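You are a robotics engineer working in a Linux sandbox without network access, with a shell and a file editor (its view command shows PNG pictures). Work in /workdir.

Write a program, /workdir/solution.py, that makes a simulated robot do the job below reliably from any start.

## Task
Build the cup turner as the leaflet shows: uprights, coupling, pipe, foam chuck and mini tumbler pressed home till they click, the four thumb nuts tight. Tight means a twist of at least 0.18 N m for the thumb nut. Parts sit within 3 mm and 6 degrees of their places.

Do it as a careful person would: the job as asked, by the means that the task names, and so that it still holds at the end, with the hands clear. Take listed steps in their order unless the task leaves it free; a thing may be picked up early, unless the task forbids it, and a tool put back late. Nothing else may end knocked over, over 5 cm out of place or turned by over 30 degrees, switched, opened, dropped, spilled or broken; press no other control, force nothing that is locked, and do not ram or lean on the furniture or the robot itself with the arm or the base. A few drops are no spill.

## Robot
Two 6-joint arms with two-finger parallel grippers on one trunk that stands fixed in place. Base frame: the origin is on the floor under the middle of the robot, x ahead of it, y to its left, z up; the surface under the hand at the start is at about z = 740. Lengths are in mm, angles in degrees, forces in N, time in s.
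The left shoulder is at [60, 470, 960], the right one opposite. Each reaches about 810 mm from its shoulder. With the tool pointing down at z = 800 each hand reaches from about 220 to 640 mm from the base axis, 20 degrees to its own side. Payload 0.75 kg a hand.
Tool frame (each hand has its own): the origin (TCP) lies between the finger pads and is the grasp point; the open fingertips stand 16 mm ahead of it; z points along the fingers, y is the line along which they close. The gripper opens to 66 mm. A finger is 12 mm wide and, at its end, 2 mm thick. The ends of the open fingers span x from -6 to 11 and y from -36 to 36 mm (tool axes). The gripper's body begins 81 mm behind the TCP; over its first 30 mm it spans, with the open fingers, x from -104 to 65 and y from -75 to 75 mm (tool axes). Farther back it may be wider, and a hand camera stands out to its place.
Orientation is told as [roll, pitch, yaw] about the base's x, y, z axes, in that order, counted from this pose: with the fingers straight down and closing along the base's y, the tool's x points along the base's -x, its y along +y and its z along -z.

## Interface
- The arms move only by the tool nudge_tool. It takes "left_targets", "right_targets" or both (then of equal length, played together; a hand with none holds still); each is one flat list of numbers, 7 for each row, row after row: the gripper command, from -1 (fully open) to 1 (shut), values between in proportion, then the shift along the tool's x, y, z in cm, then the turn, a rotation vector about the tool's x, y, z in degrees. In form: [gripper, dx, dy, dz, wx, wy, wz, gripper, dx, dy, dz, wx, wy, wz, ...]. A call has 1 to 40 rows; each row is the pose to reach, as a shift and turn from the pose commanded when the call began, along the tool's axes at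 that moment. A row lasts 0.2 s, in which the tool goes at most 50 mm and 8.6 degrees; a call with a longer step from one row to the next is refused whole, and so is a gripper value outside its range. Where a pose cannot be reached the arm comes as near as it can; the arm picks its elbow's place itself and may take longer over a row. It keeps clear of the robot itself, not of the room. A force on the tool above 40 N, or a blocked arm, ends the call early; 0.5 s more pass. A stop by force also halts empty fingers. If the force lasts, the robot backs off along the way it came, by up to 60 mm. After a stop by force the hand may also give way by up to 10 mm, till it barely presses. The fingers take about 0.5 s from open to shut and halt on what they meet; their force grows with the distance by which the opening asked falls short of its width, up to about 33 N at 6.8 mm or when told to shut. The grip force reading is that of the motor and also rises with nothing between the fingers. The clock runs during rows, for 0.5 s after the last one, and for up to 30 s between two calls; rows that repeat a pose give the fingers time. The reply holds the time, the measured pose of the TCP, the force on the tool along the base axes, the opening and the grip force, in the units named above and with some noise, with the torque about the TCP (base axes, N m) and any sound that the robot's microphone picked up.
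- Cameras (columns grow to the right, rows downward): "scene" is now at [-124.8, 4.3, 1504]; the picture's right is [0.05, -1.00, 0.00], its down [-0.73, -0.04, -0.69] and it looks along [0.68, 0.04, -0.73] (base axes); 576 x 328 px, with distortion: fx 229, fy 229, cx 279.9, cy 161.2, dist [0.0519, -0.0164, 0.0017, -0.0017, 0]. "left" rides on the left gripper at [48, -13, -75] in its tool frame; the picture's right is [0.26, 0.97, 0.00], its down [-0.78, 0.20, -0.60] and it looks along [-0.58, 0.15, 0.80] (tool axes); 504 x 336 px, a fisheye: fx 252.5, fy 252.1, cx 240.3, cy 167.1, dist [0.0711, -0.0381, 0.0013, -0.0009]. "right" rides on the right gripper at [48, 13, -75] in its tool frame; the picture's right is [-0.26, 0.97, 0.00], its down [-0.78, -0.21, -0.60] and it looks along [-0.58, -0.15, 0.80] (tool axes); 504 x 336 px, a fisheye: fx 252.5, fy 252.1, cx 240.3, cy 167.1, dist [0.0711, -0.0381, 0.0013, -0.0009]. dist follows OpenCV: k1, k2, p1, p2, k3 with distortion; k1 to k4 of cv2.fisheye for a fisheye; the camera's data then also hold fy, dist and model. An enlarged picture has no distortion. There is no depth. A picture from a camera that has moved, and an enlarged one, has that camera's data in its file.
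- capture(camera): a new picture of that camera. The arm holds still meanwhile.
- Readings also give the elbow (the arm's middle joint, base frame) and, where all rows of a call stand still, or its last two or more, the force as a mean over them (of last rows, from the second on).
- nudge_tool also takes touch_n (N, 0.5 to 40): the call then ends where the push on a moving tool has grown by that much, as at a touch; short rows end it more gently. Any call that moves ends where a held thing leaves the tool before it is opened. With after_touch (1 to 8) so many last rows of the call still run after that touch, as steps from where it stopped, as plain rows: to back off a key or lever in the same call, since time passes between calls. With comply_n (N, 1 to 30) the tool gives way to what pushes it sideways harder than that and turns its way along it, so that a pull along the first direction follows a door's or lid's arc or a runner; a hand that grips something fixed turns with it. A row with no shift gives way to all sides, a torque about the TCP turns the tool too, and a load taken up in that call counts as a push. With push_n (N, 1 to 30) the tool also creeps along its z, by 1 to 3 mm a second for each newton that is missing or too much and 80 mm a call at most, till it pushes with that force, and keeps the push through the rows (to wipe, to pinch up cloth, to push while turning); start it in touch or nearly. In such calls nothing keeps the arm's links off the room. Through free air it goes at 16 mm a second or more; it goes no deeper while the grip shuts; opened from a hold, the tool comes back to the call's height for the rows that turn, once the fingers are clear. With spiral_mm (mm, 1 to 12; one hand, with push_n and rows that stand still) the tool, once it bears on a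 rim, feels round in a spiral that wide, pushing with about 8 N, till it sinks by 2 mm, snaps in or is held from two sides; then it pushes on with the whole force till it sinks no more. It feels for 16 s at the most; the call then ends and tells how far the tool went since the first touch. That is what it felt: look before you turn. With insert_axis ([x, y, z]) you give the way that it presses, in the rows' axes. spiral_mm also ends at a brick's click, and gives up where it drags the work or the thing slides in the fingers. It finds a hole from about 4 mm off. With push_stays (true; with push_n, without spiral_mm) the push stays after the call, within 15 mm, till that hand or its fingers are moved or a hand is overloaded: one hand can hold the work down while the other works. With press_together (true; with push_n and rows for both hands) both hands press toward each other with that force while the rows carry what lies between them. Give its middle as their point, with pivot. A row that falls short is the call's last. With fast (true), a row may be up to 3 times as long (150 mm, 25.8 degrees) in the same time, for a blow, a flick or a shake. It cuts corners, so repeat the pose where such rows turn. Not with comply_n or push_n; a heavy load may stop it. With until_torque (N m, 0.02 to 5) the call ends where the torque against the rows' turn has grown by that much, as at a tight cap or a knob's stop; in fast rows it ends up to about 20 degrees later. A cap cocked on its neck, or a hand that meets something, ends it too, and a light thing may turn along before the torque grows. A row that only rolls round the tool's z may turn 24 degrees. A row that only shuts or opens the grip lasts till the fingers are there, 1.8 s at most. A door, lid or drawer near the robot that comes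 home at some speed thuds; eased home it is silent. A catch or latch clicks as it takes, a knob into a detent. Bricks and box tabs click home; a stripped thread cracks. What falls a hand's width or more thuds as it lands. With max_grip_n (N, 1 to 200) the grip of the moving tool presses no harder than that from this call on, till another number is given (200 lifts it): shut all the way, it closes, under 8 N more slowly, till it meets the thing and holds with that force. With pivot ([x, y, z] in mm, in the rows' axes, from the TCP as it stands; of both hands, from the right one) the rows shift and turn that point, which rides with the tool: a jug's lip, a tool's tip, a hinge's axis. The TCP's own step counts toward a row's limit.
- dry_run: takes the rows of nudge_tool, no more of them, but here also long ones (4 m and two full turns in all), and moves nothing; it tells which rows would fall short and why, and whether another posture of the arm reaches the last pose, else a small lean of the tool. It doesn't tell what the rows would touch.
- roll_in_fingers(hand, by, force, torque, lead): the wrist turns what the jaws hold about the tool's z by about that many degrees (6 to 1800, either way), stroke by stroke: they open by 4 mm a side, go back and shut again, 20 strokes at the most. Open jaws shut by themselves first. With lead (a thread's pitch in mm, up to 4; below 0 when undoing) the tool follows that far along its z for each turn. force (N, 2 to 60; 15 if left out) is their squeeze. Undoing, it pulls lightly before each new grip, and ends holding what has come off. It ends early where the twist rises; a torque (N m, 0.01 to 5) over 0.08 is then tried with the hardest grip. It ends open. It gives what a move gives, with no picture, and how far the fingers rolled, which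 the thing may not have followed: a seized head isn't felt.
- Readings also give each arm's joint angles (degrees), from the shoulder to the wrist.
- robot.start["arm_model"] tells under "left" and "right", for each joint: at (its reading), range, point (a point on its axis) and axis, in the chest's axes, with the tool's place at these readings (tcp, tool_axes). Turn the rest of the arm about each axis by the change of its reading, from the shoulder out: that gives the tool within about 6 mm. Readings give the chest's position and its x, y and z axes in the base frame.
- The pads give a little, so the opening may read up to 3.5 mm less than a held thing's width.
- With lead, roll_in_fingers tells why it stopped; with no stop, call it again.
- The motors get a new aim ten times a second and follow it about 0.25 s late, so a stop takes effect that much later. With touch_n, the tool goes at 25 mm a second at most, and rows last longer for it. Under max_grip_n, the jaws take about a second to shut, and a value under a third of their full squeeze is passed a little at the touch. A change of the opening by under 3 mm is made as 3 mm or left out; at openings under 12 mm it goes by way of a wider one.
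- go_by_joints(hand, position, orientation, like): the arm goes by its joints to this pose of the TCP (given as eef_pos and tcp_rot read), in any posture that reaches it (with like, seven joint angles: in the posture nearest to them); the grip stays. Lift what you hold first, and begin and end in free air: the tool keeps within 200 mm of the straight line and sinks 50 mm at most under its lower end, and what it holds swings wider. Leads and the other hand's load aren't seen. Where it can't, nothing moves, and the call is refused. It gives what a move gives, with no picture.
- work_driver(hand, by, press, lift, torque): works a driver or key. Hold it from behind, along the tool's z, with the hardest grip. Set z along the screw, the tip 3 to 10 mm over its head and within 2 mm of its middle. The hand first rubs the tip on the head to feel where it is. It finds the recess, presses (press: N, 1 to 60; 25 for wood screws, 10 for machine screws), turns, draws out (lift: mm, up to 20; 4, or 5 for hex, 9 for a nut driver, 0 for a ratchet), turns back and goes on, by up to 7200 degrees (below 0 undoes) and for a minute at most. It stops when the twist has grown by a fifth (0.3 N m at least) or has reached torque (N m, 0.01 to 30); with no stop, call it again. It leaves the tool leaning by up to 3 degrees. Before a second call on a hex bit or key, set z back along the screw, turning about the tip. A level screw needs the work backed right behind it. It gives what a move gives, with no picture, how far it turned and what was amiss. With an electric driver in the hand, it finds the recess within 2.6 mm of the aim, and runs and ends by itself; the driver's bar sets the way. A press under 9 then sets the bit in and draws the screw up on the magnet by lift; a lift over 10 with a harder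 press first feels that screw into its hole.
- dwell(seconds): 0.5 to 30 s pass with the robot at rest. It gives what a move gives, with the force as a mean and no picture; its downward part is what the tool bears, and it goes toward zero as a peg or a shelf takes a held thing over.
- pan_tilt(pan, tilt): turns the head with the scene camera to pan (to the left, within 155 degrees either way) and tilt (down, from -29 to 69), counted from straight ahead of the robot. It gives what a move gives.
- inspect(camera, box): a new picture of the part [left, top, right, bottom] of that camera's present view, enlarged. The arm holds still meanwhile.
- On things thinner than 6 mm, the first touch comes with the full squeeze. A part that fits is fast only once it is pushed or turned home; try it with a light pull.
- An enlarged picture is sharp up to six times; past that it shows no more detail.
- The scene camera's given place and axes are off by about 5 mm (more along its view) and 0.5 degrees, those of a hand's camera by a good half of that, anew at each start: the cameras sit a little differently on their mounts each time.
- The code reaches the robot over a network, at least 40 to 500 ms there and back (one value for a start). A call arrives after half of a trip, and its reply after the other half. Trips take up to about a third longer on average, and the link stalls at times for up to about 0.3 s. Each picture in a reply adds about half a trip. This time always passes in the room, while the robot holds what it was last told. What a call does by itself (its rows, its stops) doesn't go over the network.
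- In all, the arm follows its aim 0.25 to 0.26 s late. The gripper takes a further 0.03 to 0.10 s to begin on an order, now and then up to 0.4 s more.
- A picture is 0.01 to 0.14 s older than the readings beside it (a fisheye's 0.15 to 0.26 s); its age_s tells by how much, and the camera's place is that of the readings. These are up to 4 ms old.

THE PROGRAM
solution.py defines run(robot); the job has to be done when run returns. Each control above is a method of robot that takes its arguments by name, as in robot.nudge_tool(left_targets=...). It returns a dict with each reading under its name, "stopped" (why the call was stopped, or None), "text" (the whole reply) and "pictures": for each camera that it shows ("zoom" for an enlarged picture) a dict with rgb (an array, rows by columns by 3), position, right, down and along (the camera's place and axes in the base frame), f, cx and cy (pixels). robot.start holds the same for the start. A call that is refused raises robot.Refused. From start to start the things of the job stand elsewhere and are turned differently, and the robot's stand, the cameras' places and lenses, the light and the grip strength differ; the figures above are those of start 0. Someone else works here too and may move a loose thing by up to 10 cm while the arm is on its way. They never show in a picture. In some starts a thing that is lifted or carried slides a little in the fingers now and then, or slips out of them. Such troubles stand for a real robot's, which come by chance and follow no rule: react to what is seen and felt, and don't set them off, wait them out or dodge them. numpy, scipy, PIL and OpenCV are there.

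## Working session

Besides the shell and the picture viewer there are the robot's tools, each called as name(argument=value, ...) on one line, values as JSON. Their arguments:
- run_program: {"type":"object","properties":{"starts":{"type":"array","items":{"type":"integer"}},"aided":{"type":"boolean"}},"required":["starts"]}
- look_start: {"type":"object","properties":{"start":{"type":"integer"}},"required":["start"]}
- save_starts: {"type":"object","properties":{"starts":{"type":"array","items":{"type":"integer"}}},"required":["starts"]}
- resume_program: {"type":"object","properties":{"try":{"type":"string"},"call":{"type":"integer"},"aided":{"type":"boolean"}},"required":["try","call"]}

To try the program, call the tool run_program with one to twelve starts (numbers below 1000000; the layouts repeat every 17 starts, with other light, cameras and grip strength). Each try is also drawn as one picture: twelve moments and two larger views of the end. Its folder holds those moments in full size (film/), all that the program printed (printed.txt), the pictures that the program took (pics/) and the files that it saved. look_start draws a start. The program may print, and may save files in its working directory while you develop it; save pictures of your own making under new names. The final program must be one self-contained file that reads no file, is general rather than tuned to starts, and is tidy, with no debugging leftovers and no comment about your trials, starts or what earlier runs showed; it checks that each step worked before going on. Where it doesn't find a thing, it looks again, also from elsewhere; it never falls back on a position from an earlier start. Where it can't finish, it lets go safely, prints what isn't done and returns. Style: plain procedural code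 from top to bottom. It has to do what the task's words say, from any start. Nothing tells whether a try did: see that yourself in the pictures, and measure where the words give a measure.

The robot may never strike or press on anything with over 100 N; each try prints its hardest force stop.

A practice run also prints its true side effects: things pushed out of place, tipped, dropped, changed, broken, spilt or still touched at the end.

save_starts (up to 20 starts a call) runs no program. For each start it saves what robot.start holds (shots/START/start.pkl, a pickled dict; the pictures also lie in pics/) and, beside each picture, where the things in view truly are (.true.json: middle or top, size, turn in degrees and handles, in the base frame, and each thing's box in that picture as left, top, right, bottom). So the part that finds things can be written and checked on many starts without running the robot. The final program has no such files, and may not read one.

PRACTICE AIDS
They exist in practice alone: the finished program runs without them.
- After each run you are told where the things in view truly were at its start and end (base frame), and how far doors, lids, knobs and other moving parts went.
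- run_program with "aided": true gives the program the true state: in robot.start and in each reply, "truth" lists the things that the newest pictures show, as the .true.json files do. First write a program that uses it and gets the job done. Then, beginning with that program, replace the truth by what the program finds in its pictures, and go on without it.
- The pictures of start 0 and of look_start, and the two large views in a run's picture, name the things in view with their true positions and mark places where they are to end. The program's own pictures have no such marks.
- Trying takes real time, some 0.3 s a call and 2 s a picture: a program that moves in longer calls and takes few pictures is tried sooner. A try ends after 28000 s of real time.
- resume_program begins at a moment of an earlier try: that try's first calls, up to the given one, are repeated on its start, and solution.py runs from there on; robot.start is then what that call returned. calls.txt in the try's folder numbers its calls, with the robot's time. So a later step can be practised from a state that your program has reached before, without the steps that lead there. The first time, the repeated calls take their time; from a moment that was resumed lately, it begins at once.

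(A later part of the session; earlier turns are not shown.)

View /tmp/m.jpg

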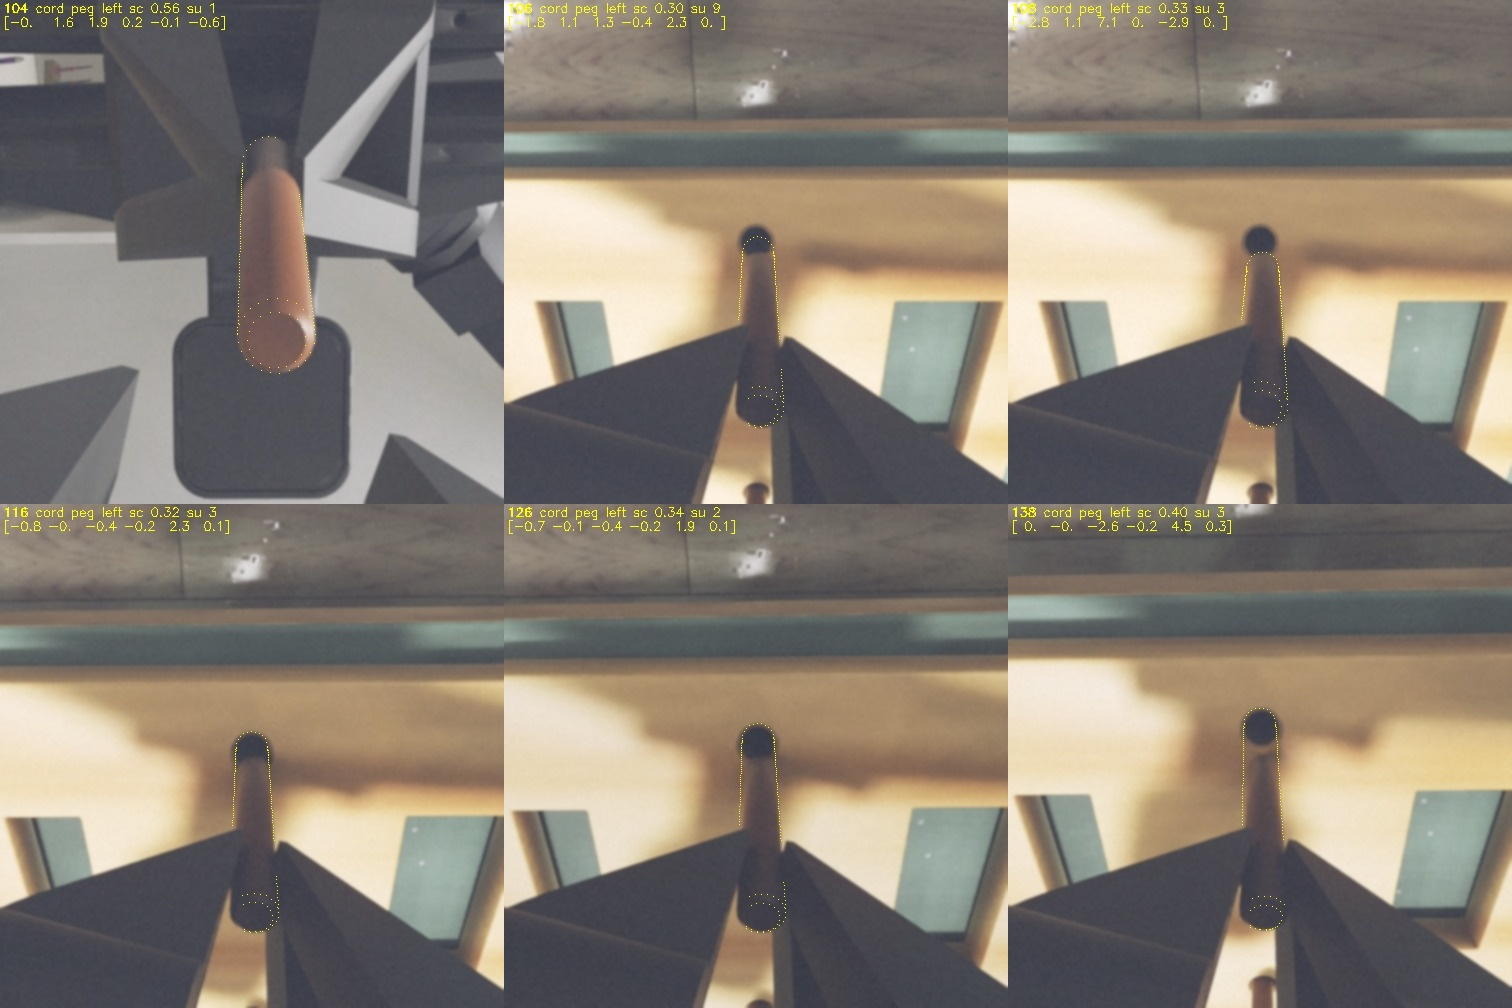

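```bash
cd /workdir; cat src/l_fit.py src/m_run.py
```

```text
# ---------------------------------------------------------------- fitting parts

AXIS_Z = BASE_TOP + AXIS_HEIGHT
DOWNWARD, ENDWISE = -Z, -X
HOLDING_DOWN, TIGHT = 20.0, 0.33
BRACING_SPOTS = {"left": [(MOTOR_X, 0, AXIS_Z + 36), (-151, 52, BASE_TOP), (-151, -52, BASE_TOP)],
                 "right": [(x, s * 52, BASE_TOP) for x in (90, 120, 146) for s in SIDES]}


def seat_pose(seat):
    return the("base")["pose"] @ seat["place"]


def seat_way(seat):
    return the("base")["pose"][:3, :3] @ seat["way"]


def seated(thing, seat):
    """Of the poses in which a thing sits in its seat, the one nearest to its own."""
    options = seat_pose(seat) @ symmetries(seat["kind"])
    best = options[norm(to_vector(options @ inverse(thing["pose"]))[:, 3:]).argmin()]
    if SYMMETRY.get(seat["kind"], 1) > 2:
        return pose(aligning(thing["pose"][:3, 2], best[:3, 2])[:3, :3] @ thing["pose"][:3, :3], best[:3, 3])
    return best


def way_out_of(seat):
    return -(seat["depth"] + 2.5 - seat["short"]) * seat_way(seat) + 14 * Z


def entered(thing, seat):
    """Whether a thing is past the mouth of its seat."""
    miss, way = step_between(thing["pose"], seated(thing, seat), np.zeros(3)), seat_way(seat)
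    return -8 < miss[:3] @ way < seat["depth"] - 1 and norm(np.cross(miss[:3], way)) < 4 and norm(miss[3:]) < 10


def clicks_owed():
    """How many of the push fits on the base have not clicked, or have popped out since."""
    return sum(part["seat"]["click"] for part in mounted()) - world["clicks"] + world["pops"]


def look_at_seat(hand, seat):
    """Tells how the held thing stands to its seat, and whether it was seen. For long things the scene camera helps."""
    points = np.r_[held_outline(hand), around(seat_pose(seat)[:3, 3] - seat["depth"] * seat_way(seat), 50)]
    views = [snap(hand, points)]
    put(the("base"), fit_base(views[0]))
    if MODELS[seat["kind"]]["radius"] > 50:
        view = snap("scene", np.r_[points, outline_of(MODELS["base"], the("base")["pose"], 0)])
        views.append(dict(view, camera=the("base")["pose"] @ inverse(fit_base(view)) @ view["camera"]))
    return fit_held(hand, views)


def back_out(hand, seat, goal):
    """Draws the held thing clear of its seat. A nut is turned back first, in case its thread has caught."""
    if seat["kind"] == "thumb nut":
        roll(hand, -min(50, arms[hand]["read"][5] + 162), 0)
    glide(hand, shift(-(seat["depth"] + 6 + seat["beside"]) * seat_way(seat)) @ goal, 40)


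def line_up(hand, seat):
    """Brings the held thing to the mouth of its seat; gives the tool's pose at the seat and the tool's point that leads."""
    thing = arms[hand]["held"]
    inside, taken = entered(thing, seat), thing["in hand"]
    for attempt in range(4):
        check_hold(hand)
        if not look_at_seat(hand, seat) and not inside and "doubted" not in thing:
            thing.update(doubted=True, grip=dict(thing["grip"], firm=False))
            raise Setback(f"the {thing['kind']} is not seen in the fingers")
        way, askew = seat_way(seat), turn(the("base")["pose"][:3, 1], -seat["lean"], seat_pose(seat)[:3, 3])
        goal = askew @ seated(thing, seat) @ inverse(thing["in hand"])
        mouth, lead = shift(-(seat["depth"] + 2.5) * way) @ goal, apply(inverse(goal), seat_pose(seat)[:3, 3])
        miss = step_between(tool_pose(hand), mouth, lead)
        if has_slid(thing, taken) and np.isinf(tool_costs(hand, goal[None], [present_grip(thing)], way_out_of(seat), standing_things())[0]):
            raise Setback(f"the {thing['kind']} has slid in the fingers")
        if inside or norm(np.cross(miss[:3], way)) < 1.5 * seat["play"] and abs(miss[:3] @ way) < 3 and norm(miss[3:]) < 2:
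            break
        if seat["beside"] and miss[:3] @ way > 2.5:
            if attempt:
                back_out(hand, seat, goal)
            glide(hand, shift(seat["beside"] * the("base")["pose"][:3, 0]) @ mouth, 40)
        elif norm(miss[:2]) > 5 or norm(miss[3:]) > 5:
            glide(hand, shift(8 * Z) @ mouth, 60)
        settle(hand, mouth, lead, way, seat["play"], 1.8)
    return goal, lead


def push_through(hand, path, lead, force, helper):
    """Goes through rows of joint angles while the leading point pushes with a force. A helping hand pushes back."""
    aims = aims_for(hand, path)[0] + strain(hand, lead, force)
    aims = {hand: np.vstack([aims, aims[-1]])}
    if helper and force.any():
        aims[helper] = [arms[helper]["braced aim"] + strain(helper, TIP, -0.65 * force)]
    send(aims)


def work_in(hand, seat, goal, lead, helper):
    """Goes along the seat's way in short steps till the part is down or clicks. Where it is held up, it pushes harder,
    and at the mouth it feels round. Gives the distance left."""
    way, force, stuck, held = seat_way(seat), 0, False, arms[hand]["held"]
    end, most = (-8, 28) if seat["click"] else (seat["short"], 8)
    left = step_between(tool_pose(hand), goal, lead)[:3] @ way
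    while left > end and force <= most and -arms[hand]["force"] @ way < 33 and clicks_owed() > -bool(held):
        stride = 2.5 if stuck else 10 if 13 < left < seat["depth"] - 5 and force <= 4 else 5
        target = shift(-max(left - stride, min(end - 3, left - 2)) * way) @ goal
        push_through(hand, paced(hand, straight_line(hand, tool_pose(hand), target), 30), lead, force * way, helper)
        before, left = left, step_between(tool_pose(hand), goal, lead)[:3] @ way
        stuck = before - left < 0.3 * stride
        force += 4 * stuck
        if stuck and held and left > max(seat["depth"] - 5, end) and force <= 16:
            ring = np.c_[arc((0, 0), min(1 + force / 4, 4), 0, 396, 12), np.zeros(12)] @ aligning(Z, way)[:3, :3].T
            push_through(hand, joints_for(hand, shift(np.r_[ring, [0 * way]] + (1 - left) * way) @ goal), lead, force * way, helper)
            left = step_between(tool_pose(hand), goal, lead)[:3] @ way
        if helper and norm(tool_pose(helper)[:3, 3] - arms[helper]["braced at"]) > 9:
            break
    send({hand: [resting_aim(hand, joints(hand))] * 2 for hand in (hand, helper or hand)})
    return left


def regrip(hand, height):
    """Opens the fingers, turns them back by whole flats of the nut and grips it anew at a height.
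    The hand then bears down on it, so that the base does not turn along."""
    stay(hand, relaxed=True)
    roll(hand, -60 * ((arms[hand]["read"][5] + 165) // 60), 41)
    for _ in range(3):
        rise = height - tool_pose(hand)[2, 3]
        if abs(rise) > 2.5:
            glide(hand, shift(rise * Z) @ tool_pose(hand), 30)
    arms[hand]["grip"] = 1.0
    send({hand: [arms[hand]["aim"]] * 3 + [push_aim(hand, TIP, -8 * Z)]})


def tighten(hand):
    """Turns the nut on in short steps for as long as it resists; tells whether the wrist came to bear enough twist."""
    for step in range(7):
        roll(hand, np.clip(100 * (TIGHT + arms[hand]["twist"]), 4, 10), 0, 4)
        twist = -arms[hand]["twist"]
        if twist > TIGHT or step > 2 and twist < 0.12:
            break
    stay(hand, relaxed=True)
    if 0.12 <= twist < 0.85 * TIGHT:
        raise Setback("the thumb nut resists, but does not get tight")
    return twist > 0.12


def screw_on(hand, height):
    """Runs the gripped nut down in strokes of the wrist. Where it resists, it is gripped anew and tightened.
    The base creeps along with the hand meanwhile."""
    arm, offset = arms[hand], the("base")["pose"][:2, 3] - tool_pose(hand)[:2, 3]
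    down = roll(hand, min(20, 160 - arm["read"][5]), 0, 6, until_torque=0.1)
    for _ in range(16):
        if arm["opening"] < 20:
            raise Setback("the fingers have lost the thumb nut")
        if down or arm["read"][5] > 100:
            regrip(hand, height)
        put(the("base"), pose(the("base")["pose"][:3, :3], np.r_[tool_pose(hand)[:2, 3] + offset, the("base")["pose"][2, 3]]))
        if down and tighten(hand):
            return
        down = roll(hand, 150 - arm["read"][5], 0, until_torque=0.1)
    raise Setback("the thumb nut does not get tight")


def poise(hand, spots, way, beside):
    """Brings shut fingers before one of some spots of the build, the first if it can, clear of the other arm in some postures.
    Gives the tool's pose with its tip on the spot."""
    tools = shift(apply(the("base")["pose"], spots))[:, None] @ leaning_tools() @ shift(-TIP)
    costs = (np.minimum(np.arange(len(spots)), 1)[:, None] + (angle_between(tools[..., :3, 2], -Z) / 30) ** 2 + 4 * np.abs(tools[..., 2, 1])).ravel()
    tools = tools.reshape(-1, 4, 4)
    q = joints_for(hand, shift(-7 * way) @ tools)
    k = np.flatnonzero(np.minimum(joint_room(q), joint_room(joints_for(hand, shift(-12 * way) @ tools @ shift(0, 0, -STANDOFF)))) > 4)
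    room = np.min([(arm_gaps(hand, q[k], 0, standing_things(), None, 25, posture) / np.r_[LEEWAY, [8] * 7]).min(1, initial=3)
                   for posture in beside], 0) if len(k) else [0]
    if max(room) < 0.9:
        raise OutOfReach(f"the {hand} hand finds no place to press on")
    tool = tools[k[np.argmin(costs[k] + np.abs(q[k] - joints(hand)).max(1) / 200 + 6 / np.maximum(room, 1e-3))]]
    arms[hand]["gripped"] = 0
    set_opening(hand, 1.5)
    travel(hand, shift(-12 * way) @ tool @ shift(0, 0, -STANDOFF))
    glide(hand, shift(-12 * way) @ tool, 60)
    return tool


def hold_down(hand, beside):
    glide(hand, shift(-2 * Z) @ poise(hand, BRACING_SPOTS[hand], -Z, beside), 30, False)
    for share in (0.4, 1):
        send({hand: [push_aim(hand, TIP, -share * HOLDING_DOWN * Z)] * 2})
    arms[hand].update({"braced aim": arms[hand]["aim"], "braced at": tool_pose(hand)[:3, 3]})


def nearer_hand(point):
    return min(HANDS, key=lambda hand: norm((point - SHOULDERS[hand])[:2]))


def press_home(part):
    """Looks how far a push fit is in, and presses with the fingertips on what stands out farthest over it."""
    seat, fit = part["seat"], look_in_seat(part, part["seat"])
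    if fit["score"] > 0.27 and entered(fit, seat):
        attach(part, fit["pose"])
    way, spots = seat_way(seat), []
    for aside in (0 * Y, 31 * Y, -31 * Y) if seat["way"] is DOWNWARD else (0 * Z, 9 * Z):
        line = seat["place"][:3, 3] + aside - np.outer(np.arange(260, 0, -0.5), seat["way"])
        spots.append(line[np.argmax(gaps(apply(the("base")["pose"], line), 0, mounted(), 2, False) < 0)])
    hand = nearer_hand(apply(the("base")["pose"], spots[0]))
    helper = other(hand) if seat["way"] is ENDWISE else None
    make_room(hand)
    tool = poise(hand, spots, way, [joints(other(hand))])
    if helper:
        hold_down(helper, [joints(hand), joints_for(hand, tool)])
    work_in(hand, dict(seat, depth=0), shift(min(seat["depth"] / 3, 12) * way) @ tool, TIP, helper)
    if clicks_owed() <= 0:
        attach(part, seated(part, seat))
    glide(hand, shift(-12 * way) @ tool, 50)
    withdraw(hand)
    if helper:
        withdraw(helper)


def attach(thing, T):
    thing["on base"] = inverse(the("base")["pose"]) @ T
    put(the("base"), the("base")["pose"])


def fit_part(thing, seat):
    """Brings a thing into its seat and lets go; a nut is screwed tight first."""
    hand, tool = bring(thing, {"pose": shift(-seat["short"] * seat_way(seat)) @ seat_pose(seat), "way out": way_out_of(seat)})
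    before = shift(way_out_of(seat)) @ tool
    if not entered(thing, seat):
        travel(hand, before)
    helper = other(hand) if seat["way"] is ENDWISE else None
    if helper:
        hold_down(helper, joints_for(hand, np.array([tool, before])))
    goal, lead = line_up(hand, seat)
    left = work_in(hand, seat, goal, lead, helper)
    check_hold(hand)
    clicked = clicks_owed() < 0
    if not clicked and left > max(seat["short"] + 5, 0.4 * seat["depth"]):
        thing["failed"].append(goal)
        back_out(hand, seat, goal)
        raise Setback(f"the {thing['kind']} did not go in")
    arms[hand]["held"] = None
    thing.update(seat=seat, slack=thing["kind"] == "thumb nut")
    attach(thing, shift(-max(left, 3) * seat_way(seat) * (seat["click"] and not clicked)) @ seated(thing, seat))
    if thing["slack"]:
        screw_on(hand, seat_pose(seat)[2, 3] + 8 + FINGER_TIP)
        thing["slack"] = False
    let_go(hand)
    if helper:
        withdraw(helper)


def look_in_seat(thing, seat):
    """Fits a thing that was let go in its seat: from where the hand is and, if it isn't seen there, from two more sides."""
    model, way, sights, best = MODELS[thing["kind"]], seat_way(seat), [], dict(NO_FIT, pose=thing["pose"])
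    hand = min(HANDS, key=lambda hand: norm(tool_pose(hand)[:3, 3] - middle_of(thing)))
    for again in range(3):
        if again or norm(tool_pose(hand)[:3, 3] - middle_of(thing)) > model["radius"] + 90:
            hand = nearer_hand(middle_of(thing))
            make_room(hand)
            T, q = viewpoints(hand, middle_of(thing), 170 + model["radius"], 25)
            along = (T @ arms[hand]["mount"])[:, :3, 2]
            novelty = np.min([np.minimum(angle_between(along, sight), 40) for sight in [way, *sights]], 0)
            travel(hand, T[np.argmax(novelty - np.abs(q - joints(hand)).max(1) / 10)])
        view = snap(hand, outline_of(model, thing["pose"], 40))
        sights.append(view["camera"][:3, 2])
        put(the("base"), fit_base(view))
        doubt = doubt_of((0.7, 0.7, 2.5), (2, 2, 20 if thing["kind"] == "thumb nut" else 2), aligning(Z, way))
        fit = fit_near([aimed_at(view, thing)], model, seated(thing, seat), doubt)
        miss = step_between(seated(fit, seat), fit["pose"], model["middle"])
        if fit["score"] > 0.27 and miss[:3] @ way > -2.6 and norm(np.cross(miss[:3], way)) < 2.6 and norm(miss[3:]) < 5:
            return dict(fit, pose=shift(-(miss[:3] @ way) * way) @ fit["pose"], sits=True)
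        best = max(best, fit, key=merit)
    return dict(best, sits=False)


def spare(seat):
    """The part for a seat: the one that is there or in a hand already, else the one that has given the least trouble."""
    parts = [thing for thing in world["things"] if thing["kind"] == seat["kind"] and thing.get("seat", seat) is seat]
    return min(parts, key=lambda part: ("seat" not in part, not holder_of(part), part["lost"], len(part["misses"]) + part["cornered"]))


def mount(seat):
    """Fits the part of a seat and checks it. If it is not home, it is left to be taken again."""
    thing = spare(seat)
    for needed in (thing, the("base")):
        if needed["lost"]:
            raise Setback(f"the {needed['kind']} was not found")
    if "on base" not in thing:
        fit_part(thing, seat)
    for part in [thing] * seat["click"] + [part for part in mounted() if part["seat"]["click"] and world["pops"]][:3]:
        if clicks_owed() > 0:
            press_home(part)
    if seat["click"] and clicks_owed() <= 0:
        attach(thing, seated(thing, seat))
        return
    fit = look_in_seat(thing, seat)
    if fit["sits"] and not seat["click"] and not thing["slack"]:
        attach(thing, fit["pose"])
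        return
    del thing["on base"]
    threaded = thing["kind"] == "thumb nut" and entered(fit, seat)
    thing.update({"pose": fit["pose"], "doubt": doubt_of(2, 2), "way out": -(seat["depth"] + 6) * seat_way(seat) * (not threaded)})
    raise Setback(f"the {thing['kind']} is not home") if fit["score"] > 0.27 else missed(thing)


# ---------------------------------------------------------------- the job

def new_seat(kind, place, depth, way=DOWNWARD, click=False, play=0.7, short=0.8, lean=0.0, beside=0.0):
    """Where a part goes on the base. It goes in along a way for some depth, with some play, and is let go a little short.
    A lean holds its far end up meanwhile. What may catch on its way down comes down beside the mouth."""
    return dict(kind=kind, place=place, depth=depth, way=way, click=click, play=play, short=short, lean=lean, beside=beside, shunned=[])


def clamped(x, clamp, height, stud):
    """The seats of a clamp, its washers and its nuts."""
    return ([new_seat(clamp, shift(x, 0, AXIS_Z), stud)]
            + [new_seat("washer", shift(x, s * STUD_Y, AXIS_Z + height), stud - height, short=4) for s in SIDES]
            + [new_seat("thumb nut", shift(x, s * STUD_Y, AXIS_Z + height + 3), stud - height - 3, short=6, beside=8) for s in SIDES])


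SEATS = [
    *[new_seat("cord peg", shift(PEG_X, s * PEG_Y, 6.7), BASE_TOP - 6.7) for s in SIDES],
    new_seat("drip pan", shift(PAN_X, 0, BASE_TOP), 4, play=1),
    new_seat("motor upright", shift(MOTOR_X, 0, BASE_TOP), TENON, click=True),
    new_seat("pipe upright", shift(PIPE_X, 0, BASE_TOP), TENON, click=True),
    new_seat("motor", shift(MOTOR_X - 11, 0, AXIS_Z) @ LYING, 25),
    *clamped(MOTOR_X, "motor clamp", 36, 53),
    new_seat("coupling", shift(-107, 0, AXIS_Z - 0.7) @ LYING, 13, ENDWISE, True),
    new_seat("pipe", shift(-87, 0, AXIS_Z - 0.7) @ LYING, 13, ENDWISE, True, lean=2),
    *clamped(PIPE_X, "pipe clamp", 22, 39),
    new_seat("foam chuck", shift(68.5, 0, AXIS_Z) @ LYING, 30, ENDWISE, True, 1),
    new_seat("tumbler", shift(35.5, 0, AXIS_Z) @ LYING, 77, ENDWISE, True, 1),
]


def survey():
    world["things"].clear()
    survey_table()
    calibrate()
    survey_parts()


def draw_back(hand):
    """Takes the strain off an arm. Unless it has a part in its fingers, it lets go and leaves what it is close to."""
    arm = arms[hand]
    stay(hand, relaxed=True)
    if arm["held"] and arm["held"]["kind"] != "base":
        with contextlib.suppress(Lost):
            check_hold(hand)
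            arm["held"].pop("stopover", None)
            arm["held"]["lost"] = False
            return
    if arm["held"] or arm["opening"] > max(33 * (1 - arm["grip"]) + 1.5, 4):
        let_go(hand)
    elif arm_gaps(hand, joints(hand)[None], arm["opening"], standing_things()).min() < 8:
        glide(hand, tool_pose(hand) @ shift(0, 0, -25), 60)


def regroup():
    """After a setback: frees the hands and looks for what is lost."""
    for hand in HANDS:
        with contextlib.suppress(Setback):
            draw_back(hand)
    if any(thing["lost"] for thing in world["things"]) or not any(arm["held"] for arm in arms.values()):
        for hand in HANDS:
            park(hand)
    if any(thing["lost"] for thing in world["things"]) and len(world["table shade"]) > 2:
        for kind in TRAYS:
            check_tray(the(kind))
        find_lost()


def persist(step, *arguments, tries=12):
    for attempt in range(tries):
        try:
            if attempt:
                regroup()
            return step(*arguments)
        except Setback as setback:
            print(f"Setback: {setback}.")
    raise Setback(f"it failed {tries} times")


def next_step(seats):
    """Fills the first of the seats. A place of the base from which that proves out of reach is shunned from then on."""
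    thing = spare(seats[0])
    if "seat" not in thing and (seats[0]["shunned"] or not holder_of(thing)):
        move_base(seats)
    try:
        mount(seats[0])
    except OutOfReach:
        seats[0]["shunned"].append(the("base")["pose"][:2, 3])
        raise
    the("base")["misses"].clear()


def run(robot):
    undone = list(SEATS)
    try:
        wake(robot)
        persist(survey, tries=4)
        while undone:
            persist(next_step, undone)
            undone.pop(0)
    except (Setback, robot.Refused) as reason:
        print(f"Giving up, as {reason}.")
    for step, hand in itertools.product((draw_back, put_away, park), HANDS):
        with contextlib.suppress(Setback, robot.Refused):
            step(hand)
    if undone or clicks_owed() > 0:
        print("Not done:", ", ".join(seat["kind"] for seat in undone) or "a push fit has not clicked")
    else:
        print("The cup turner is built.")
```

```bash
cd /workdir; cat src/d_vision.py; grep -v "cord peg left sc\|cord peg right sc" runs/051_start217/log.txt | awk -F'[][ ]' '$2>=221' | cut -c1-220 | head -130
```

```text
# ---------------------------------------------------------------- fitting models to pictures

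def camera_pose(picture):
    axes = np.array([picture["right"], picture["down"], picture["along"]], float).T
    return pose(Rotation.from_matrix(axes).as_matrix(), picture["position"])


def prepare(picture, camera):
    """A view: an enlarged picture with its slopes and thinned edges. The soft rims of shadows are played down."""
    smooth = cv2.GaussianBlur(picture["rgb"].astype(np.float32), (0, 0), 1.1)
    level = smooth - 0.8 * cv2.GaussianBlur(smooth, (0, 0), 3.0)
    scale = 1 / (8 * np.sqrt(120 * (cv2.blur(cv2.blur(smooth.mean(2), (21, 21)), (21, 21)) + 20)))[..., None]
    gx, gy = cv2.Sobel(level, -1, 1, 0) * scale, cv2.Sobel(level, -1, 0, 1) * scale
    xx, xy, yy = (cv2.GaussianBlur((a * b).sum(2), (0, 0), 0.7) for a, b in ((gx, gx), (gx, gy), (gy, gy)))
    strength = np.sqrt(np.hypot(xx - yy, 2 * xy))
    grain = max(float(np.median(np.sqrt(xx + yy))), 0.0015)
    twice = np.arctan2(2 * xy, xx - yy)
    u, v = np.meshgrid(np.arange(level.shape[1], dtype=np.float32), np.arange(level.shape[0], dtype=np.float32))
    du, dv = np.cos(twice / 2), np.sin(twice / 2)
    ridge = np.all([strength >= cv2.remap(strength, u + s * du, v + s * dv, cv2.INTER_LINEAR) for s in SIDES], 0)
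    weight = ridge * strength ** 2 / (strength ** 2 + (3 * grain) ** 2)
    return dict(rgb=smooth, f=picture["f"], centre=np.array([picture["cx"], picture["cy"]]), camera=camera,
                size=np.array(level.shape[1::-1]), slopes=(gx, gy), grain=grain, blurred={}, covers=(),
                edges=np.dstack([weight * np.cos(twice), weight * np.sin(twice)]).astype(np.float32))


def project(view, points):
    local = apply(inverse(view["camera"]), points)
    return local[..., :2] / np.maximum(local[..., 2:], 1) * view["f"] + view["centre"]


def in_picture(view, pixels):
    return np.all((pixels > 3) & (pixels < view["size"] - 4), -1)


def sample(image, pixels):
    pixels = pixels.astype(np.float32)
    return cv2.remap(image, pixels[..., 0], pixels[..., 1], cv2.INTER_LINEAR, borderMode=cv2.BORDER_REPLICATE)


def visible_edges(view, model, T, limit=800):
    """Indices of the model's edge points that show when it has pose T; the view's covers are (model, pose, fringe)."""
    eye = view["camera"][:3, 3]
    way = apply(inverse(T), eye) - model["points"]
    outline = (way * model["left"]).sum(1) * (way * model["right"]).sum(1) < 0
    k = np.flatnonzero(model["sharp"] | outline)
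    k = k[in_picture(view, project(view, apply(T, model["points"][k])))]
    k = k[np.linspace(0, len(k) - 1, min(len(k), limit)).astype(int)]
    for cover, place, fringe in [*view["covers"], (model, T, -0.3)]:
        k = k[~hidden_by(cover, place, apply(T, model["points"][k]), eye, fringe)]
    return k


def edge_normals(view, model, T, k):
    """Edge points, their pixels, the edges' normals there and the share of the picture's edges that each stands for."""
    points = apply(T, model["points"][k])
    pixels = project(view, points)
    along = project(view, points + model["along"][k] @ T[:3, :3].T) - pixels
    length = norm(along) * model["length"][k]
    return points, pixels, unit(along)[:, ::-1] * [1, -1], length / length.sum()


def nearest_edges(view, pixels, normals, spread):
    """For each pixel, how far along its normal the likeliest edge of the picture lies, and how clear that is."""
    steps = np.arange(-np.ceil(2.5 * spread) - 1, np.ceil(2.5 * spread) + 1.1)
    line = pixels[:, None] + steps[:, None] * normals[:, None]
    gx, gy = (sum(sample(g, line + side * normals[:, None, ::-1] * [1, -1]) for side in (-2, 0, 2)) / 3 for g in view["slopes"])
    nx, ny = normals.T[:, :, None, None].astype(np.float32)
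    across, lengthwise = norm(gx * nx + gy * ny), norm(gx * ny - gy * nx)
    before, here, after = across[:, :-2], across[:, 1:-1], across[:, 2:]
    place = steps[1:-1] + np.clip(0.5 * (before - after) / np.minimum(before + after - 2 * here, -1e-9), -0.5, 0.5)
    strength = np.maximum(here - 2 * lengthwise[:, 1:-1], 0) * (here >= before) * (here > after)
    appeal = np.sqrt(strength) * np.exp(-0.5 * (place / spread) ** 2)
    best = np.arange(len(pixels)), appeal.argmax(1)
    return place[best], strength[best] ** 2 / (strength[best] ** 2 + (2.5 * view["grain"]) ** 2)


def pixel_rates(view, points, normals, pivot):
    """How far edge points move along their normals in the picture for each component of a step."""
    local = apply(inverse(view["camera"]), points)
    depth = local[:, 2:]
    rate = np.c_[normals, -(normals * local[:, :2]).sum(1, keepdims=True) / depth] * view["f"] / depth
    rate = rate @ view["camera"][:3, :3].T
    return np.c_[rate, np.radians(np.cross(points - pivot, rate))]


def doubt_of(shifts, turns, axes=np.eye(4)):
    """The covariance of a step, from its spreads along and about a frame's axes."""
    R = np.kron(np.eye(2), axes[:3, :3])
    return R @ np.diag(np.r_[np.ones(3) * shifts, np.ones(3) * turns] ** 2) @ R.T


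def edge_evidence(view, model, T, k, spread):
    """For the edge points k: their rates, their gaps to the picture's edges, how clear those are, and their shares."""
    points, pixels, normals, share = edge_normals(view, model, T, k)
    return pixel_rates(view, points, normals, apply(T, model["middle"])), *nearest_edges(view, pixels, normals, spread), share


def refine(views, model, guess, doubt, start=None, spreads=(5, 3, 2, 1.3, 1, 1)):
    """Fits the model's edges in one view or more. doubt is the covariance of a step from the guess, about the model's middle."""
    T = guess if start is None else start
    prior = np.linalg.inv(doubt)
    for n, spread in enumerate(spreads):
        if n % 3 == 0:
            shown = [(view, k) for view in views for k in [visible_edges(view, model, T)] if len(k) >= 12]
        if not shown:
            return dict(pose=guess, score=0.0, doubt=doubt, surprise=0.0)
        rates, gap, clarity, share = (np.concatenate(column) for column in zip(*[edge_evidence(view, model, T, k, spread) for view, k in shown]))
        so_far, step = step_between(guess, T, model["middle"]), np.zeros(6)
        for _ in range(3):
            weight = 60 * share * clarity / (1 + ((gap - rates @ step) / (0.6 * spread)) ** 2) ** 2 / (0.6 * spread) ** 2
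            evidence = rates.T @ (rates * weight[:, None])
            step = np.linalg.solve(evidence + prior, rates.T @ (weight * gap) - prior @ so_far)
        T = moved(T, apply(T, model["middle"]), step)
    agreement = clarity * np.exp(-0.5 * ((gap - rates @ step) / 0.9) ** 2)
    return dict(pose=T, score=float(share @ agreement) / len(shown), doubt=np.linalg.inv(evidence + prior),
                surprise=float((so_far + step) @ prior @ (so_far + step)))


def best_shifts(view, model, T, reach, count=2, blur=2.0):
    """Scores and poses near T, shifted across the line of sight by up to reach mm, at which the edges agree best."""
    k = visible_edges(view, model, T, 220)
    if len(k) < 12:
        return []
    _, pixels, normals, share = edge_normals(view, model, T, k)
    if blur not in view["blurred"]:
        view["blurred"][blur] = cv2.GaussianBlur(view["edges"], (0, 0), blur)[::2, ::2] * blur * 2.5
    per_mm = view["f"] / apply(inverse(view["camera"]) @ T, model["middle"])[2]
    half = int(np.clip(reach * per_mm / 2, 1, 70)) + 1
    field = np.pad(view["blurred"][blur], ((half, half), (half, half), (0, 0)))
    windows = np.lib.stride_tricks.sliding_window_view(field, (2 * half + 1, 2 * half + 1), (0, 1))
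    u, v = np.round(pixels / 2).astype(int).T
    twice = np.c_[normals[:, 0] ** 2 - normals[:, 1] ** 2, 2 * normals[:, 0] * normals[:, 1]]
    score = np.tensordot((twice * share[:, None]).astype(np.float32), windows[v, u], 2)
    rows, columns = np.nonzero(score >= cv2.dilate(score, np.ones((5, 5), np.uint8)))
    best = np.argsort(-score[rows, columns])[:count]
    return [(score[row, column], shift(view["camera"][:3, :2] @ [column - half, row - half] * 2 / per_mm) @ T)
            for row, column in zip(rows[best], columns[best])]
[221 552s]   back_out tcp [419.4 219.3 833.2] F [ 1.2 -1.5 -0.5] M [0.05, 0.04, 0.02] w 6.6 g 33.3
[221 552s] PRINT Setback: the cord peg did not go in.
[223 554s] PLAN cord peg left w 8 firm seat tcp [419.8 220.4 812.6] z [0.03, 0.28, -0.96] x [-0.26, -0.92, -0.28] 1.4s
[225 558s]   #198 base+ left sc 0.92 su 0 [-0.1 -0.3 -0.6 -0.1 -0.  -0.1] 0.4s
[225 558s]   held seen True [ 11.8  -1.7  63.4 172.4 -46.9 -20.6]
[227 565s]   settle 2 [-0.1  0.8  0.2  0.2 -0.1 -0.1]
[228 565s]   #208 base+ left sc 0.89 su 0 [-0.2 -0.3 -0.3  0.2 -0.1 -0. ] 0.4s
[228 565s]   held seen True [ 12.9  -2.   63.3 172.2 -47.  -22.5]
[229 570s]   push n2 f0 miss [ 1.7  1.1  0.1  0.  -0.1 -0.4] tcp [421.5 221.2 825. ] F [-3.5  3.3  2.3]
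[230 571s]   push n2 f0 miss [ 1.7 -2.   4.7 -0.4 -0.4 -0. ] tcp [421.2 218.6 824.6] F [ 0.7 -0.4 10.2]
[231 575s]   push n13 f4 miss [-0.2 -1.1  0.8 -0.   0.  -0.2] tcp [419.7 219.1 824.4] F [ 5.7 -5.2 -0.5]
[232 576s]   push n1 f4 miss [ 0.4 -1.1  2.2 -0.  -0.2 -0. ] tcp [420.1 219.1 824.2] F [-3.8  0.5 10. ]
[233 580s]   push n13 f8 miss [-0.2 -1.9 -0.1 -0.1  0.2 -0.3] tcp [420.  218.3 823. ] F [ 3.5 -5.1  1.3]
[234 581s]   push n2 f8 miss [ 0.8 -1.8  2.  -0.2 -0.1 -0.1] tcp [420.6 218.6 822.5] F [ 2.2 -5.  11.2]
[235 582s]   work_in left 10.0 tcp [420.5 218.4 822.7] F [-0.8  1.6  1.1] M [0.01, 0.01, 0.0] w 6.6 g 33.0
[236 584s]   back_out tcp [420.6 218.3 834.4] F [ 3.2 -2.1 -0.3] M [0.09, 0.08, 0.03] w 6.6 g 33.1
[236 584s] PRINT Setback: the cord peg did not go in.
[238 586s] PLAN cord peg left w 8 firm seat tcp [420.  220.5 813.3] z [-0.12, 0.22, -0.97] x [0.23, -0.94, -0.24] 1.2s
[240 590s]   #218 base+ left sc 0.84 su 1 [-0.2  0.6 -0.8 -0.1  0.1  0.2] 0.4s
[240 590s]   held seen False [ 12.9  -2.   63.3 172.2 -47.  -22.5]
[240 590s] PRINT Setback: the cord peg is not seen in the fingers.
[242 596s] PLAN cord peg left w 8  air tcp [496.5  21.6 939.5] z [-0.06, -0.97, -0.24] x [-0.02, -0.24, 0.97] 10.9s
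[244 611s]   held seen False [  11.2   -2.3   64.1 -172.    46.8   18. ]
[244 611s] PLAN cord peg right w 8 firm air tcp [496.5 -42.4 943.6] z [-0.07, 0.98, -0.19] x [0.25, 0.2, 0.95] 7.9s
[247 630s]   settle 1 [ 1.2 -1.   0.8 -0.1  0.1 -0.2]
[249 633s]   settle 1 [ 0.1  0.2 -0.9  0.1  0.1  0. ]
[250 634s]   shut tcp [497.5 -47.3 939.7] F [ 0.1  0.3 -0.5] M [-0.15, -0.03, -0.1] w 0.0 g 25.1
[252 638s] PRINT Setback: the cord peg was missed by the fingers.
[254 640s] PLAN cord peg left w 8  air tcp [496.5  22.  938. ] z [-0.06, -0.98, -0.19] x [-0.01, -0.19, 0.98] 8.9s
[257 655s]   held seen True [  -3.1   -1.6   60.3 -170.2   45.4   -6.5]
[257 655s] PLAN cord peg right w 8 firm air tcp [495.4 -38.  935.1] z [0.09, 1.0, 0.03] x [-0.27, -0.01, 0.96] 8.7s
[260 673s]   settle 1 [ 0.4 -0.6 -0.3 -0.3  0.1 -0.1]
[261 675s]   settle 0 [ 0.5  0.7 -0.  -0.1  0.4  0. ]
[262 676s]   shut tcp [492.2 -37.2 928.9] F [ 0.3 -0.1 -0.2] M [-0.23, 0.03, -0.1] w 6.6 g 32.6
[264 680s] PLAN cord peg right w 8 firm air tcp [495.1 -25.  930.8] z [0.16, 0.97, -0.18] x [-0.47, 0.23, 0.85] 10.5s
[267 697s]   held seen False [ 6.7  4.4  0.2 13.8 -2.5 42.8]
[267 697s] PLAN cord peg left w 8 firm air tcp [494.4  43.2 949.5] z [-0.0, -1.0, -0.01] x [0.97, -0.0, 0.26] 1.1s
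[271 712s]   settle 2 [ 0.8 -1.   1.2 -0.1 -0.2 -0. ]
[274 716s]   settle 2 [-0.4 -0.5  0.4 -0.2 -0.1 -0. ]
[275 718s]   shut tcp [493.2  42.4 949.6] F [ 0.  -0.4 -0.2] M [0.04, 0.01, 0.08] w 6.6 g 33.0
[277 721s] PLAN cord peg left w 8 firm seat tcp [418.6 225.  812.9] z [0.05, 0.04, -1.0] x [0.26, -0.97, -0.03] 1.9s
[280 732s]   #254 base+ left sc 0.90 su 1 [ 0.2 -0.1 -1.  -0.2  0.2 -0. ] 0.3s
[280 732s]   held seen False [  7.6   2.4  65.  154.2  89.2  -9.6]
[283 740s]   settle 2 [-0.1  0.5 -0.4 -0.1 -0.2 -0.1]
[284 740s]   #264 base+ left sc 0.87 su 1 [ 0.1  0.2 -0.6 -0.2  0.2 -0. ] 0.4s
[284 740s]   held seen True [-11.6   2.5  56.  150.8  86.5   2.1]
[287 748s] PRINT Setback: something is in the hand's way.
[289 751s] PLAN cord peg left w 8 firm seat tcp [421.3 215.4 804.9] z [0.09, -0.05, -0.99] x [0.25, -0.97, 0.08] 0.9s
[291 753s]   #270 base+ left sc 0.79 su 0 [ 0.4  1.1  0.1  0.   0.  -0.1] 0.2s
[291 753s]   held seen True [-23.3   2.5  36.7 146.3  83.4  14.9]
[294 760s] PRINT Setback: something is in the hand's way.
[294 760s] PRINT FAILED seat 1 cord peg it failed 8 times
[298 767s]   held seen True [-23.5   2.6  36.6 145.8  83.   15.4]
[300 773s] SAVED 2 real 1229 cpu 251 {'real_nudge_tool': 752, 'n_nudge_tool': 223, 'real_pan_tilt': 2, 'n_pan_tilt': 1, 'real_capture': 1, 'n_capture': 1, 'real_inspect': 135, 'n_inspect': 75}
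[300 773s] === SEAT 2 drip pan
[300 773s] station [467.4 156.3 739.4] base [467.4 156.3 739.4] -90
[300 773s] PLAN drip pan right w 56 firm here tcp [ 547.4 -164.6  772.1] z [0.0, 0.26, -0.96] x [-0.01, 0.96, 0.26] 1.2s
[302 778s]   #283 drip pan right sc 0.58 su 1 [ 2.3 -0.2  0.9  0.2 -0.2 -0.3] 0.3s
[304 782s]   settle 2 [ 0.   0.1 -0.1  0.3 -0.2  0.1]
[308 788s]   settle 3 [-0.5  0.   0.6 -0.  -0.2 -0.1]
[309 789s]   shut tcp [ 549.9 -164.4  774. ] F [-0.2 -0.   0.1] M [-0.02, -0.07, -0.04] w 54.9 g 33.1
[310 791s] PLAN drip pan right w 56 firm stop tcp [ 486.6 -395.2  763.8] z [-0.22, 0.13, -0.97] x [-0.84, 0.48, 0.26] 1.3s
[312 796s]   #284 drip pan right sc 0.48 su 0 [-0.2  0.2  0.2 -0.4 -0.4  0.2] 0.4s
[312 796s]   #285 drip pan right sc 0.48 su 0 [-0.2  0.2  0.2 -0.4 -0.4  0.2] 0.4s
[312 796s]   held seen True [ 12.8   0.1   4.  -47.3  -0.2 173.5]
[313 799s]   settle 1 [ 0.1  0.2 -1.2 -0.1 -0.1 -0. ]
[316 804s] PLAN drip pan right w 56 firm here tcp [ 476.3 -387.2  762.8] z [0.62, -0.35, -0.7] x [-0.61, 0.35, -0.71] 0.2s
[318 808s]   #286 drip pan right sc 0.42 su 0 [-0.3 -0.5  0.1 -0.4  0.4  0.2] 0.5s
[318 808s]   #287 search drip pan right sc 0.62 su 0 ov 0.51 [ 484.5 -392.5  748.9] up [0.0, -0.0, -1.0] 1.6s
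[318 808s] PRINT Setback: no grip on the drip pan leads to its place.
[320 816s] station [468.   82.  739.4] base [467.4 156.3 739.4] -90
[322 819s]   held seen False [-23.7   2.6  37.6 144.7  82.3  17.1]
[324 824s] PRINT Setback: something is in the hand's way.
[326 826s] station [468.   82.  739.4] base [467.4 156.3 739.4] -90
[328 830s]   held seen False [-23.6   2.7  38.  144.1  81.9  17.8]
[333 841s]   settle 5 [-0.3  0.9 -0.9  0.2  0.8 -0.1]
[339 859s]   #306 base+ left sc 0.70 su 0 [-0.6 -1.7  0.4 -0.1 -0.  -0.1] 0.4s
[342 864s]   settle 3 [-0.2  0.2 -0.   0.2  0.3 -0. ]
[347 872s]   settle 4 [-0.7  0.5  0.1  0.3  0.4  0.1]
[348 873s]   shut tcp [419.  160.5 767. ] F [-0.2 -0.1 -0.2] M [-0.22, 0.03, -0.06] w 34.2 g 32.4
[354 882s]   #307 base+ left sc 0.73 su 0 [ 0.5 -0.   0.  -0.1 -0.1  0.5] 0.5s
[354 882s] station [466.6  88.5 739.4] base [466.6  88.5 739.4] -89
[354 882s] PRINT Setback: no grip on the drip pan leads to its place.
[357 894s] station [492.   82.  739.4] base [466.6  88.5 739.4] -89
[359 900s]   #308 base+ left sc 0.75 su 0 [ 0.   0.5 -0.4  0.2 -0.1 -0.1] 0.5s
[361 904s]   settle 2 [ 0.1 -0.3  0.6 -0.2 -0.1  0. ]
[363 907s]   settle 1 [ 0.1 -0.2  0.8 -0.4 -0.5  0.2]
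[364 908s]   shut tcp [418.8  99.1 766.7] F [ 2.  -2.1  1.1] M [-0.06, 0.39, 0.0] w 34.2 g 32.7
[370 917s]   #309 base+ left sc 0.76 su 1 [-0.  -0.4 -0.5  0.1 -0.2  0.2] 0.6s
[370 917s] station [491.1  87.6 739.4] base [491.1  87.6 739.4] -90
[370 917s] PRINT Setback: no grip on the drip pan leads to its place.
[373 928s] station [468.  130.  739.4] base [491.1  87.6 739.4] -90
[375 934s]   #310 base+ left sc 0.77 su 0 [-0.2  0.3 -0.3  0.1 -0.1  0. ] 0.6s
[377 938s]   settle 2 [ 0.8 -0.2  2.3 -0.2 -0.2 -0. ]
[380 943s]   settle 2 [ 0.1  0.3 -0.5 -0.1  0.3  0.2]
[381 944s]   shut tcp [443.4  99.  765.6] F [ 1.8 -1.5  0.1] M [0.23, 0.27, -0.02] w 34.2 g 32.4
[387 953s]   #311 base+ left sc 0.74 su 0 [ 0.1 -0.4 -0.3  0.1 -0.2 -0.2] 0.6s
[387 953s] station [465.  130.9 739.4] base [465.  130.9 739.4] -90
[387 953s] PRINT Setback: no grip on the drip pan leads to its place.
[390 965s] station [516.   82.  739.4] base [465.  130.9 739.4] -90
[392 970s]   #312 base+ left sc 0.70 su 0 [ 0.2 -0.4  0.3 -0.1  0.   0.1] 0.5s
[394 974s]   settle 2 [-0.2 -0.7  0.7 -0.1 -0.3  0. ]
[397 979s]   settle 2 [ 0.9 -0.4  0.1 -0.4 -0.  -0.1]
[398 980s]   shut tcp [417.9 135.5 766.7] F [ 0.3 -0.8 -0.5] M [-0.16, 0.24, 0.03] w 34.2 g 32.9
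[404 989s]   #313 base+ left sc 0.61 su 6 [ 0.1 -0.1  3.4 -0.4 -0.1  0.3] 0.6s
[404 989s] station [512.9  84.2 739.4] base [512.9  84.2 739.4] -89
[404 989s] PRINT Setback: no grip on the drip pan leads to its place.
[407 999s] station [476.  112.  739.4] base [512.9  84.2 739.4] -89
[409 1004s]   #314 base+ left sc 0.70 su 1 [-0.5  1.2  0.8 -0.4 -0.  -0.1] 0.6s
[410 1007s]   settle 1 [ 0.2 -0.4 -0.1  0.  -0.  -0. ]
[413 1012s]   settle 2 [-0.4 -0.1 -0.8 -0.2 -0.2 -0. ]
[414 1013s]   shut tcp [464.5  95.9 766.3] F [ 3.  -2.8  2.2] M [0.3, 0.05, 0.08] w 34.2 g 33.3
[420 1021s]   #315 base+ left sc 0.75 su 0 [-0.  -0.3 -0.2  0.2 -0.1  0.2] 0.7s
[420 1021s] station [474.4 112.9 739.4] base [474.4 112.9 739.4] -90
[420 1021s] PRINT Setback: no grip on the drip pan leads to its place.
[423 1032s] station [492.  130.  739.4] base [474.4 112.9 739.4] -90
[425 1037s]   #316 base+ left sc 0.75 su 0 [ 0.1  0.  -0.4  0.1 -0.1 -0. ] 0.5s
[426 1040s]   settle 1 [-0.9  0.  -1.6  0.2  0.   0.1]
[428 1043s]   settle 1 [-0.1 -0.2 -0.3  0.1 -0.2 -0.2]
[429 1044s]   shut tcp [426.6 123.4 765.7] F [ 2.5 -2.4  2.1] M [0.34, 0.33, -0.05] w 34.2 g 32.7
[435 1052s]   #317 base+ left sc 0.76 su 0 [-0.1 -0.1 -0.4  0.1 -0.1  0.3] 0.6s
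[435 1052s] station [491.  131.2 739.4] base [491.  131.2 739.4] -90
[435 1052s] PRINT Setback: no grip on the drip pan leads to its place.
[435 1052s] PRINT FAILED seat 2 drip pan it failed 8 times
[437 1060s] SAVED 3 real 1584 cpu 312 {'real_nudge_tool': 1020, 'n_nudge_tool': 343, 'real_pan_tilt': 2, 'n_pan_tilt': 1, 'real_capture': 1, 'n_capture': 1, 'real_inspect': 160, 'n_inspect': 92}
[437 1060s] === SEAT 3 motor upright
[437 1060s] station [468.  172.  739.4] base [491.  131.2 739.4] -90
[439 1063s]   #318 base+ left sc 0.76 su 0 [-0.1  0.  -0.2  0.1 -0.1  0.1] 0.6s
[440 1066s]   settle 1 [-0.3  0.2 -0.3  0.1 -0.1  0.2]
[441 1067s]   settle 0 [-0.5 -0.7 -0.2 -0.2  0.  -0. ]
```

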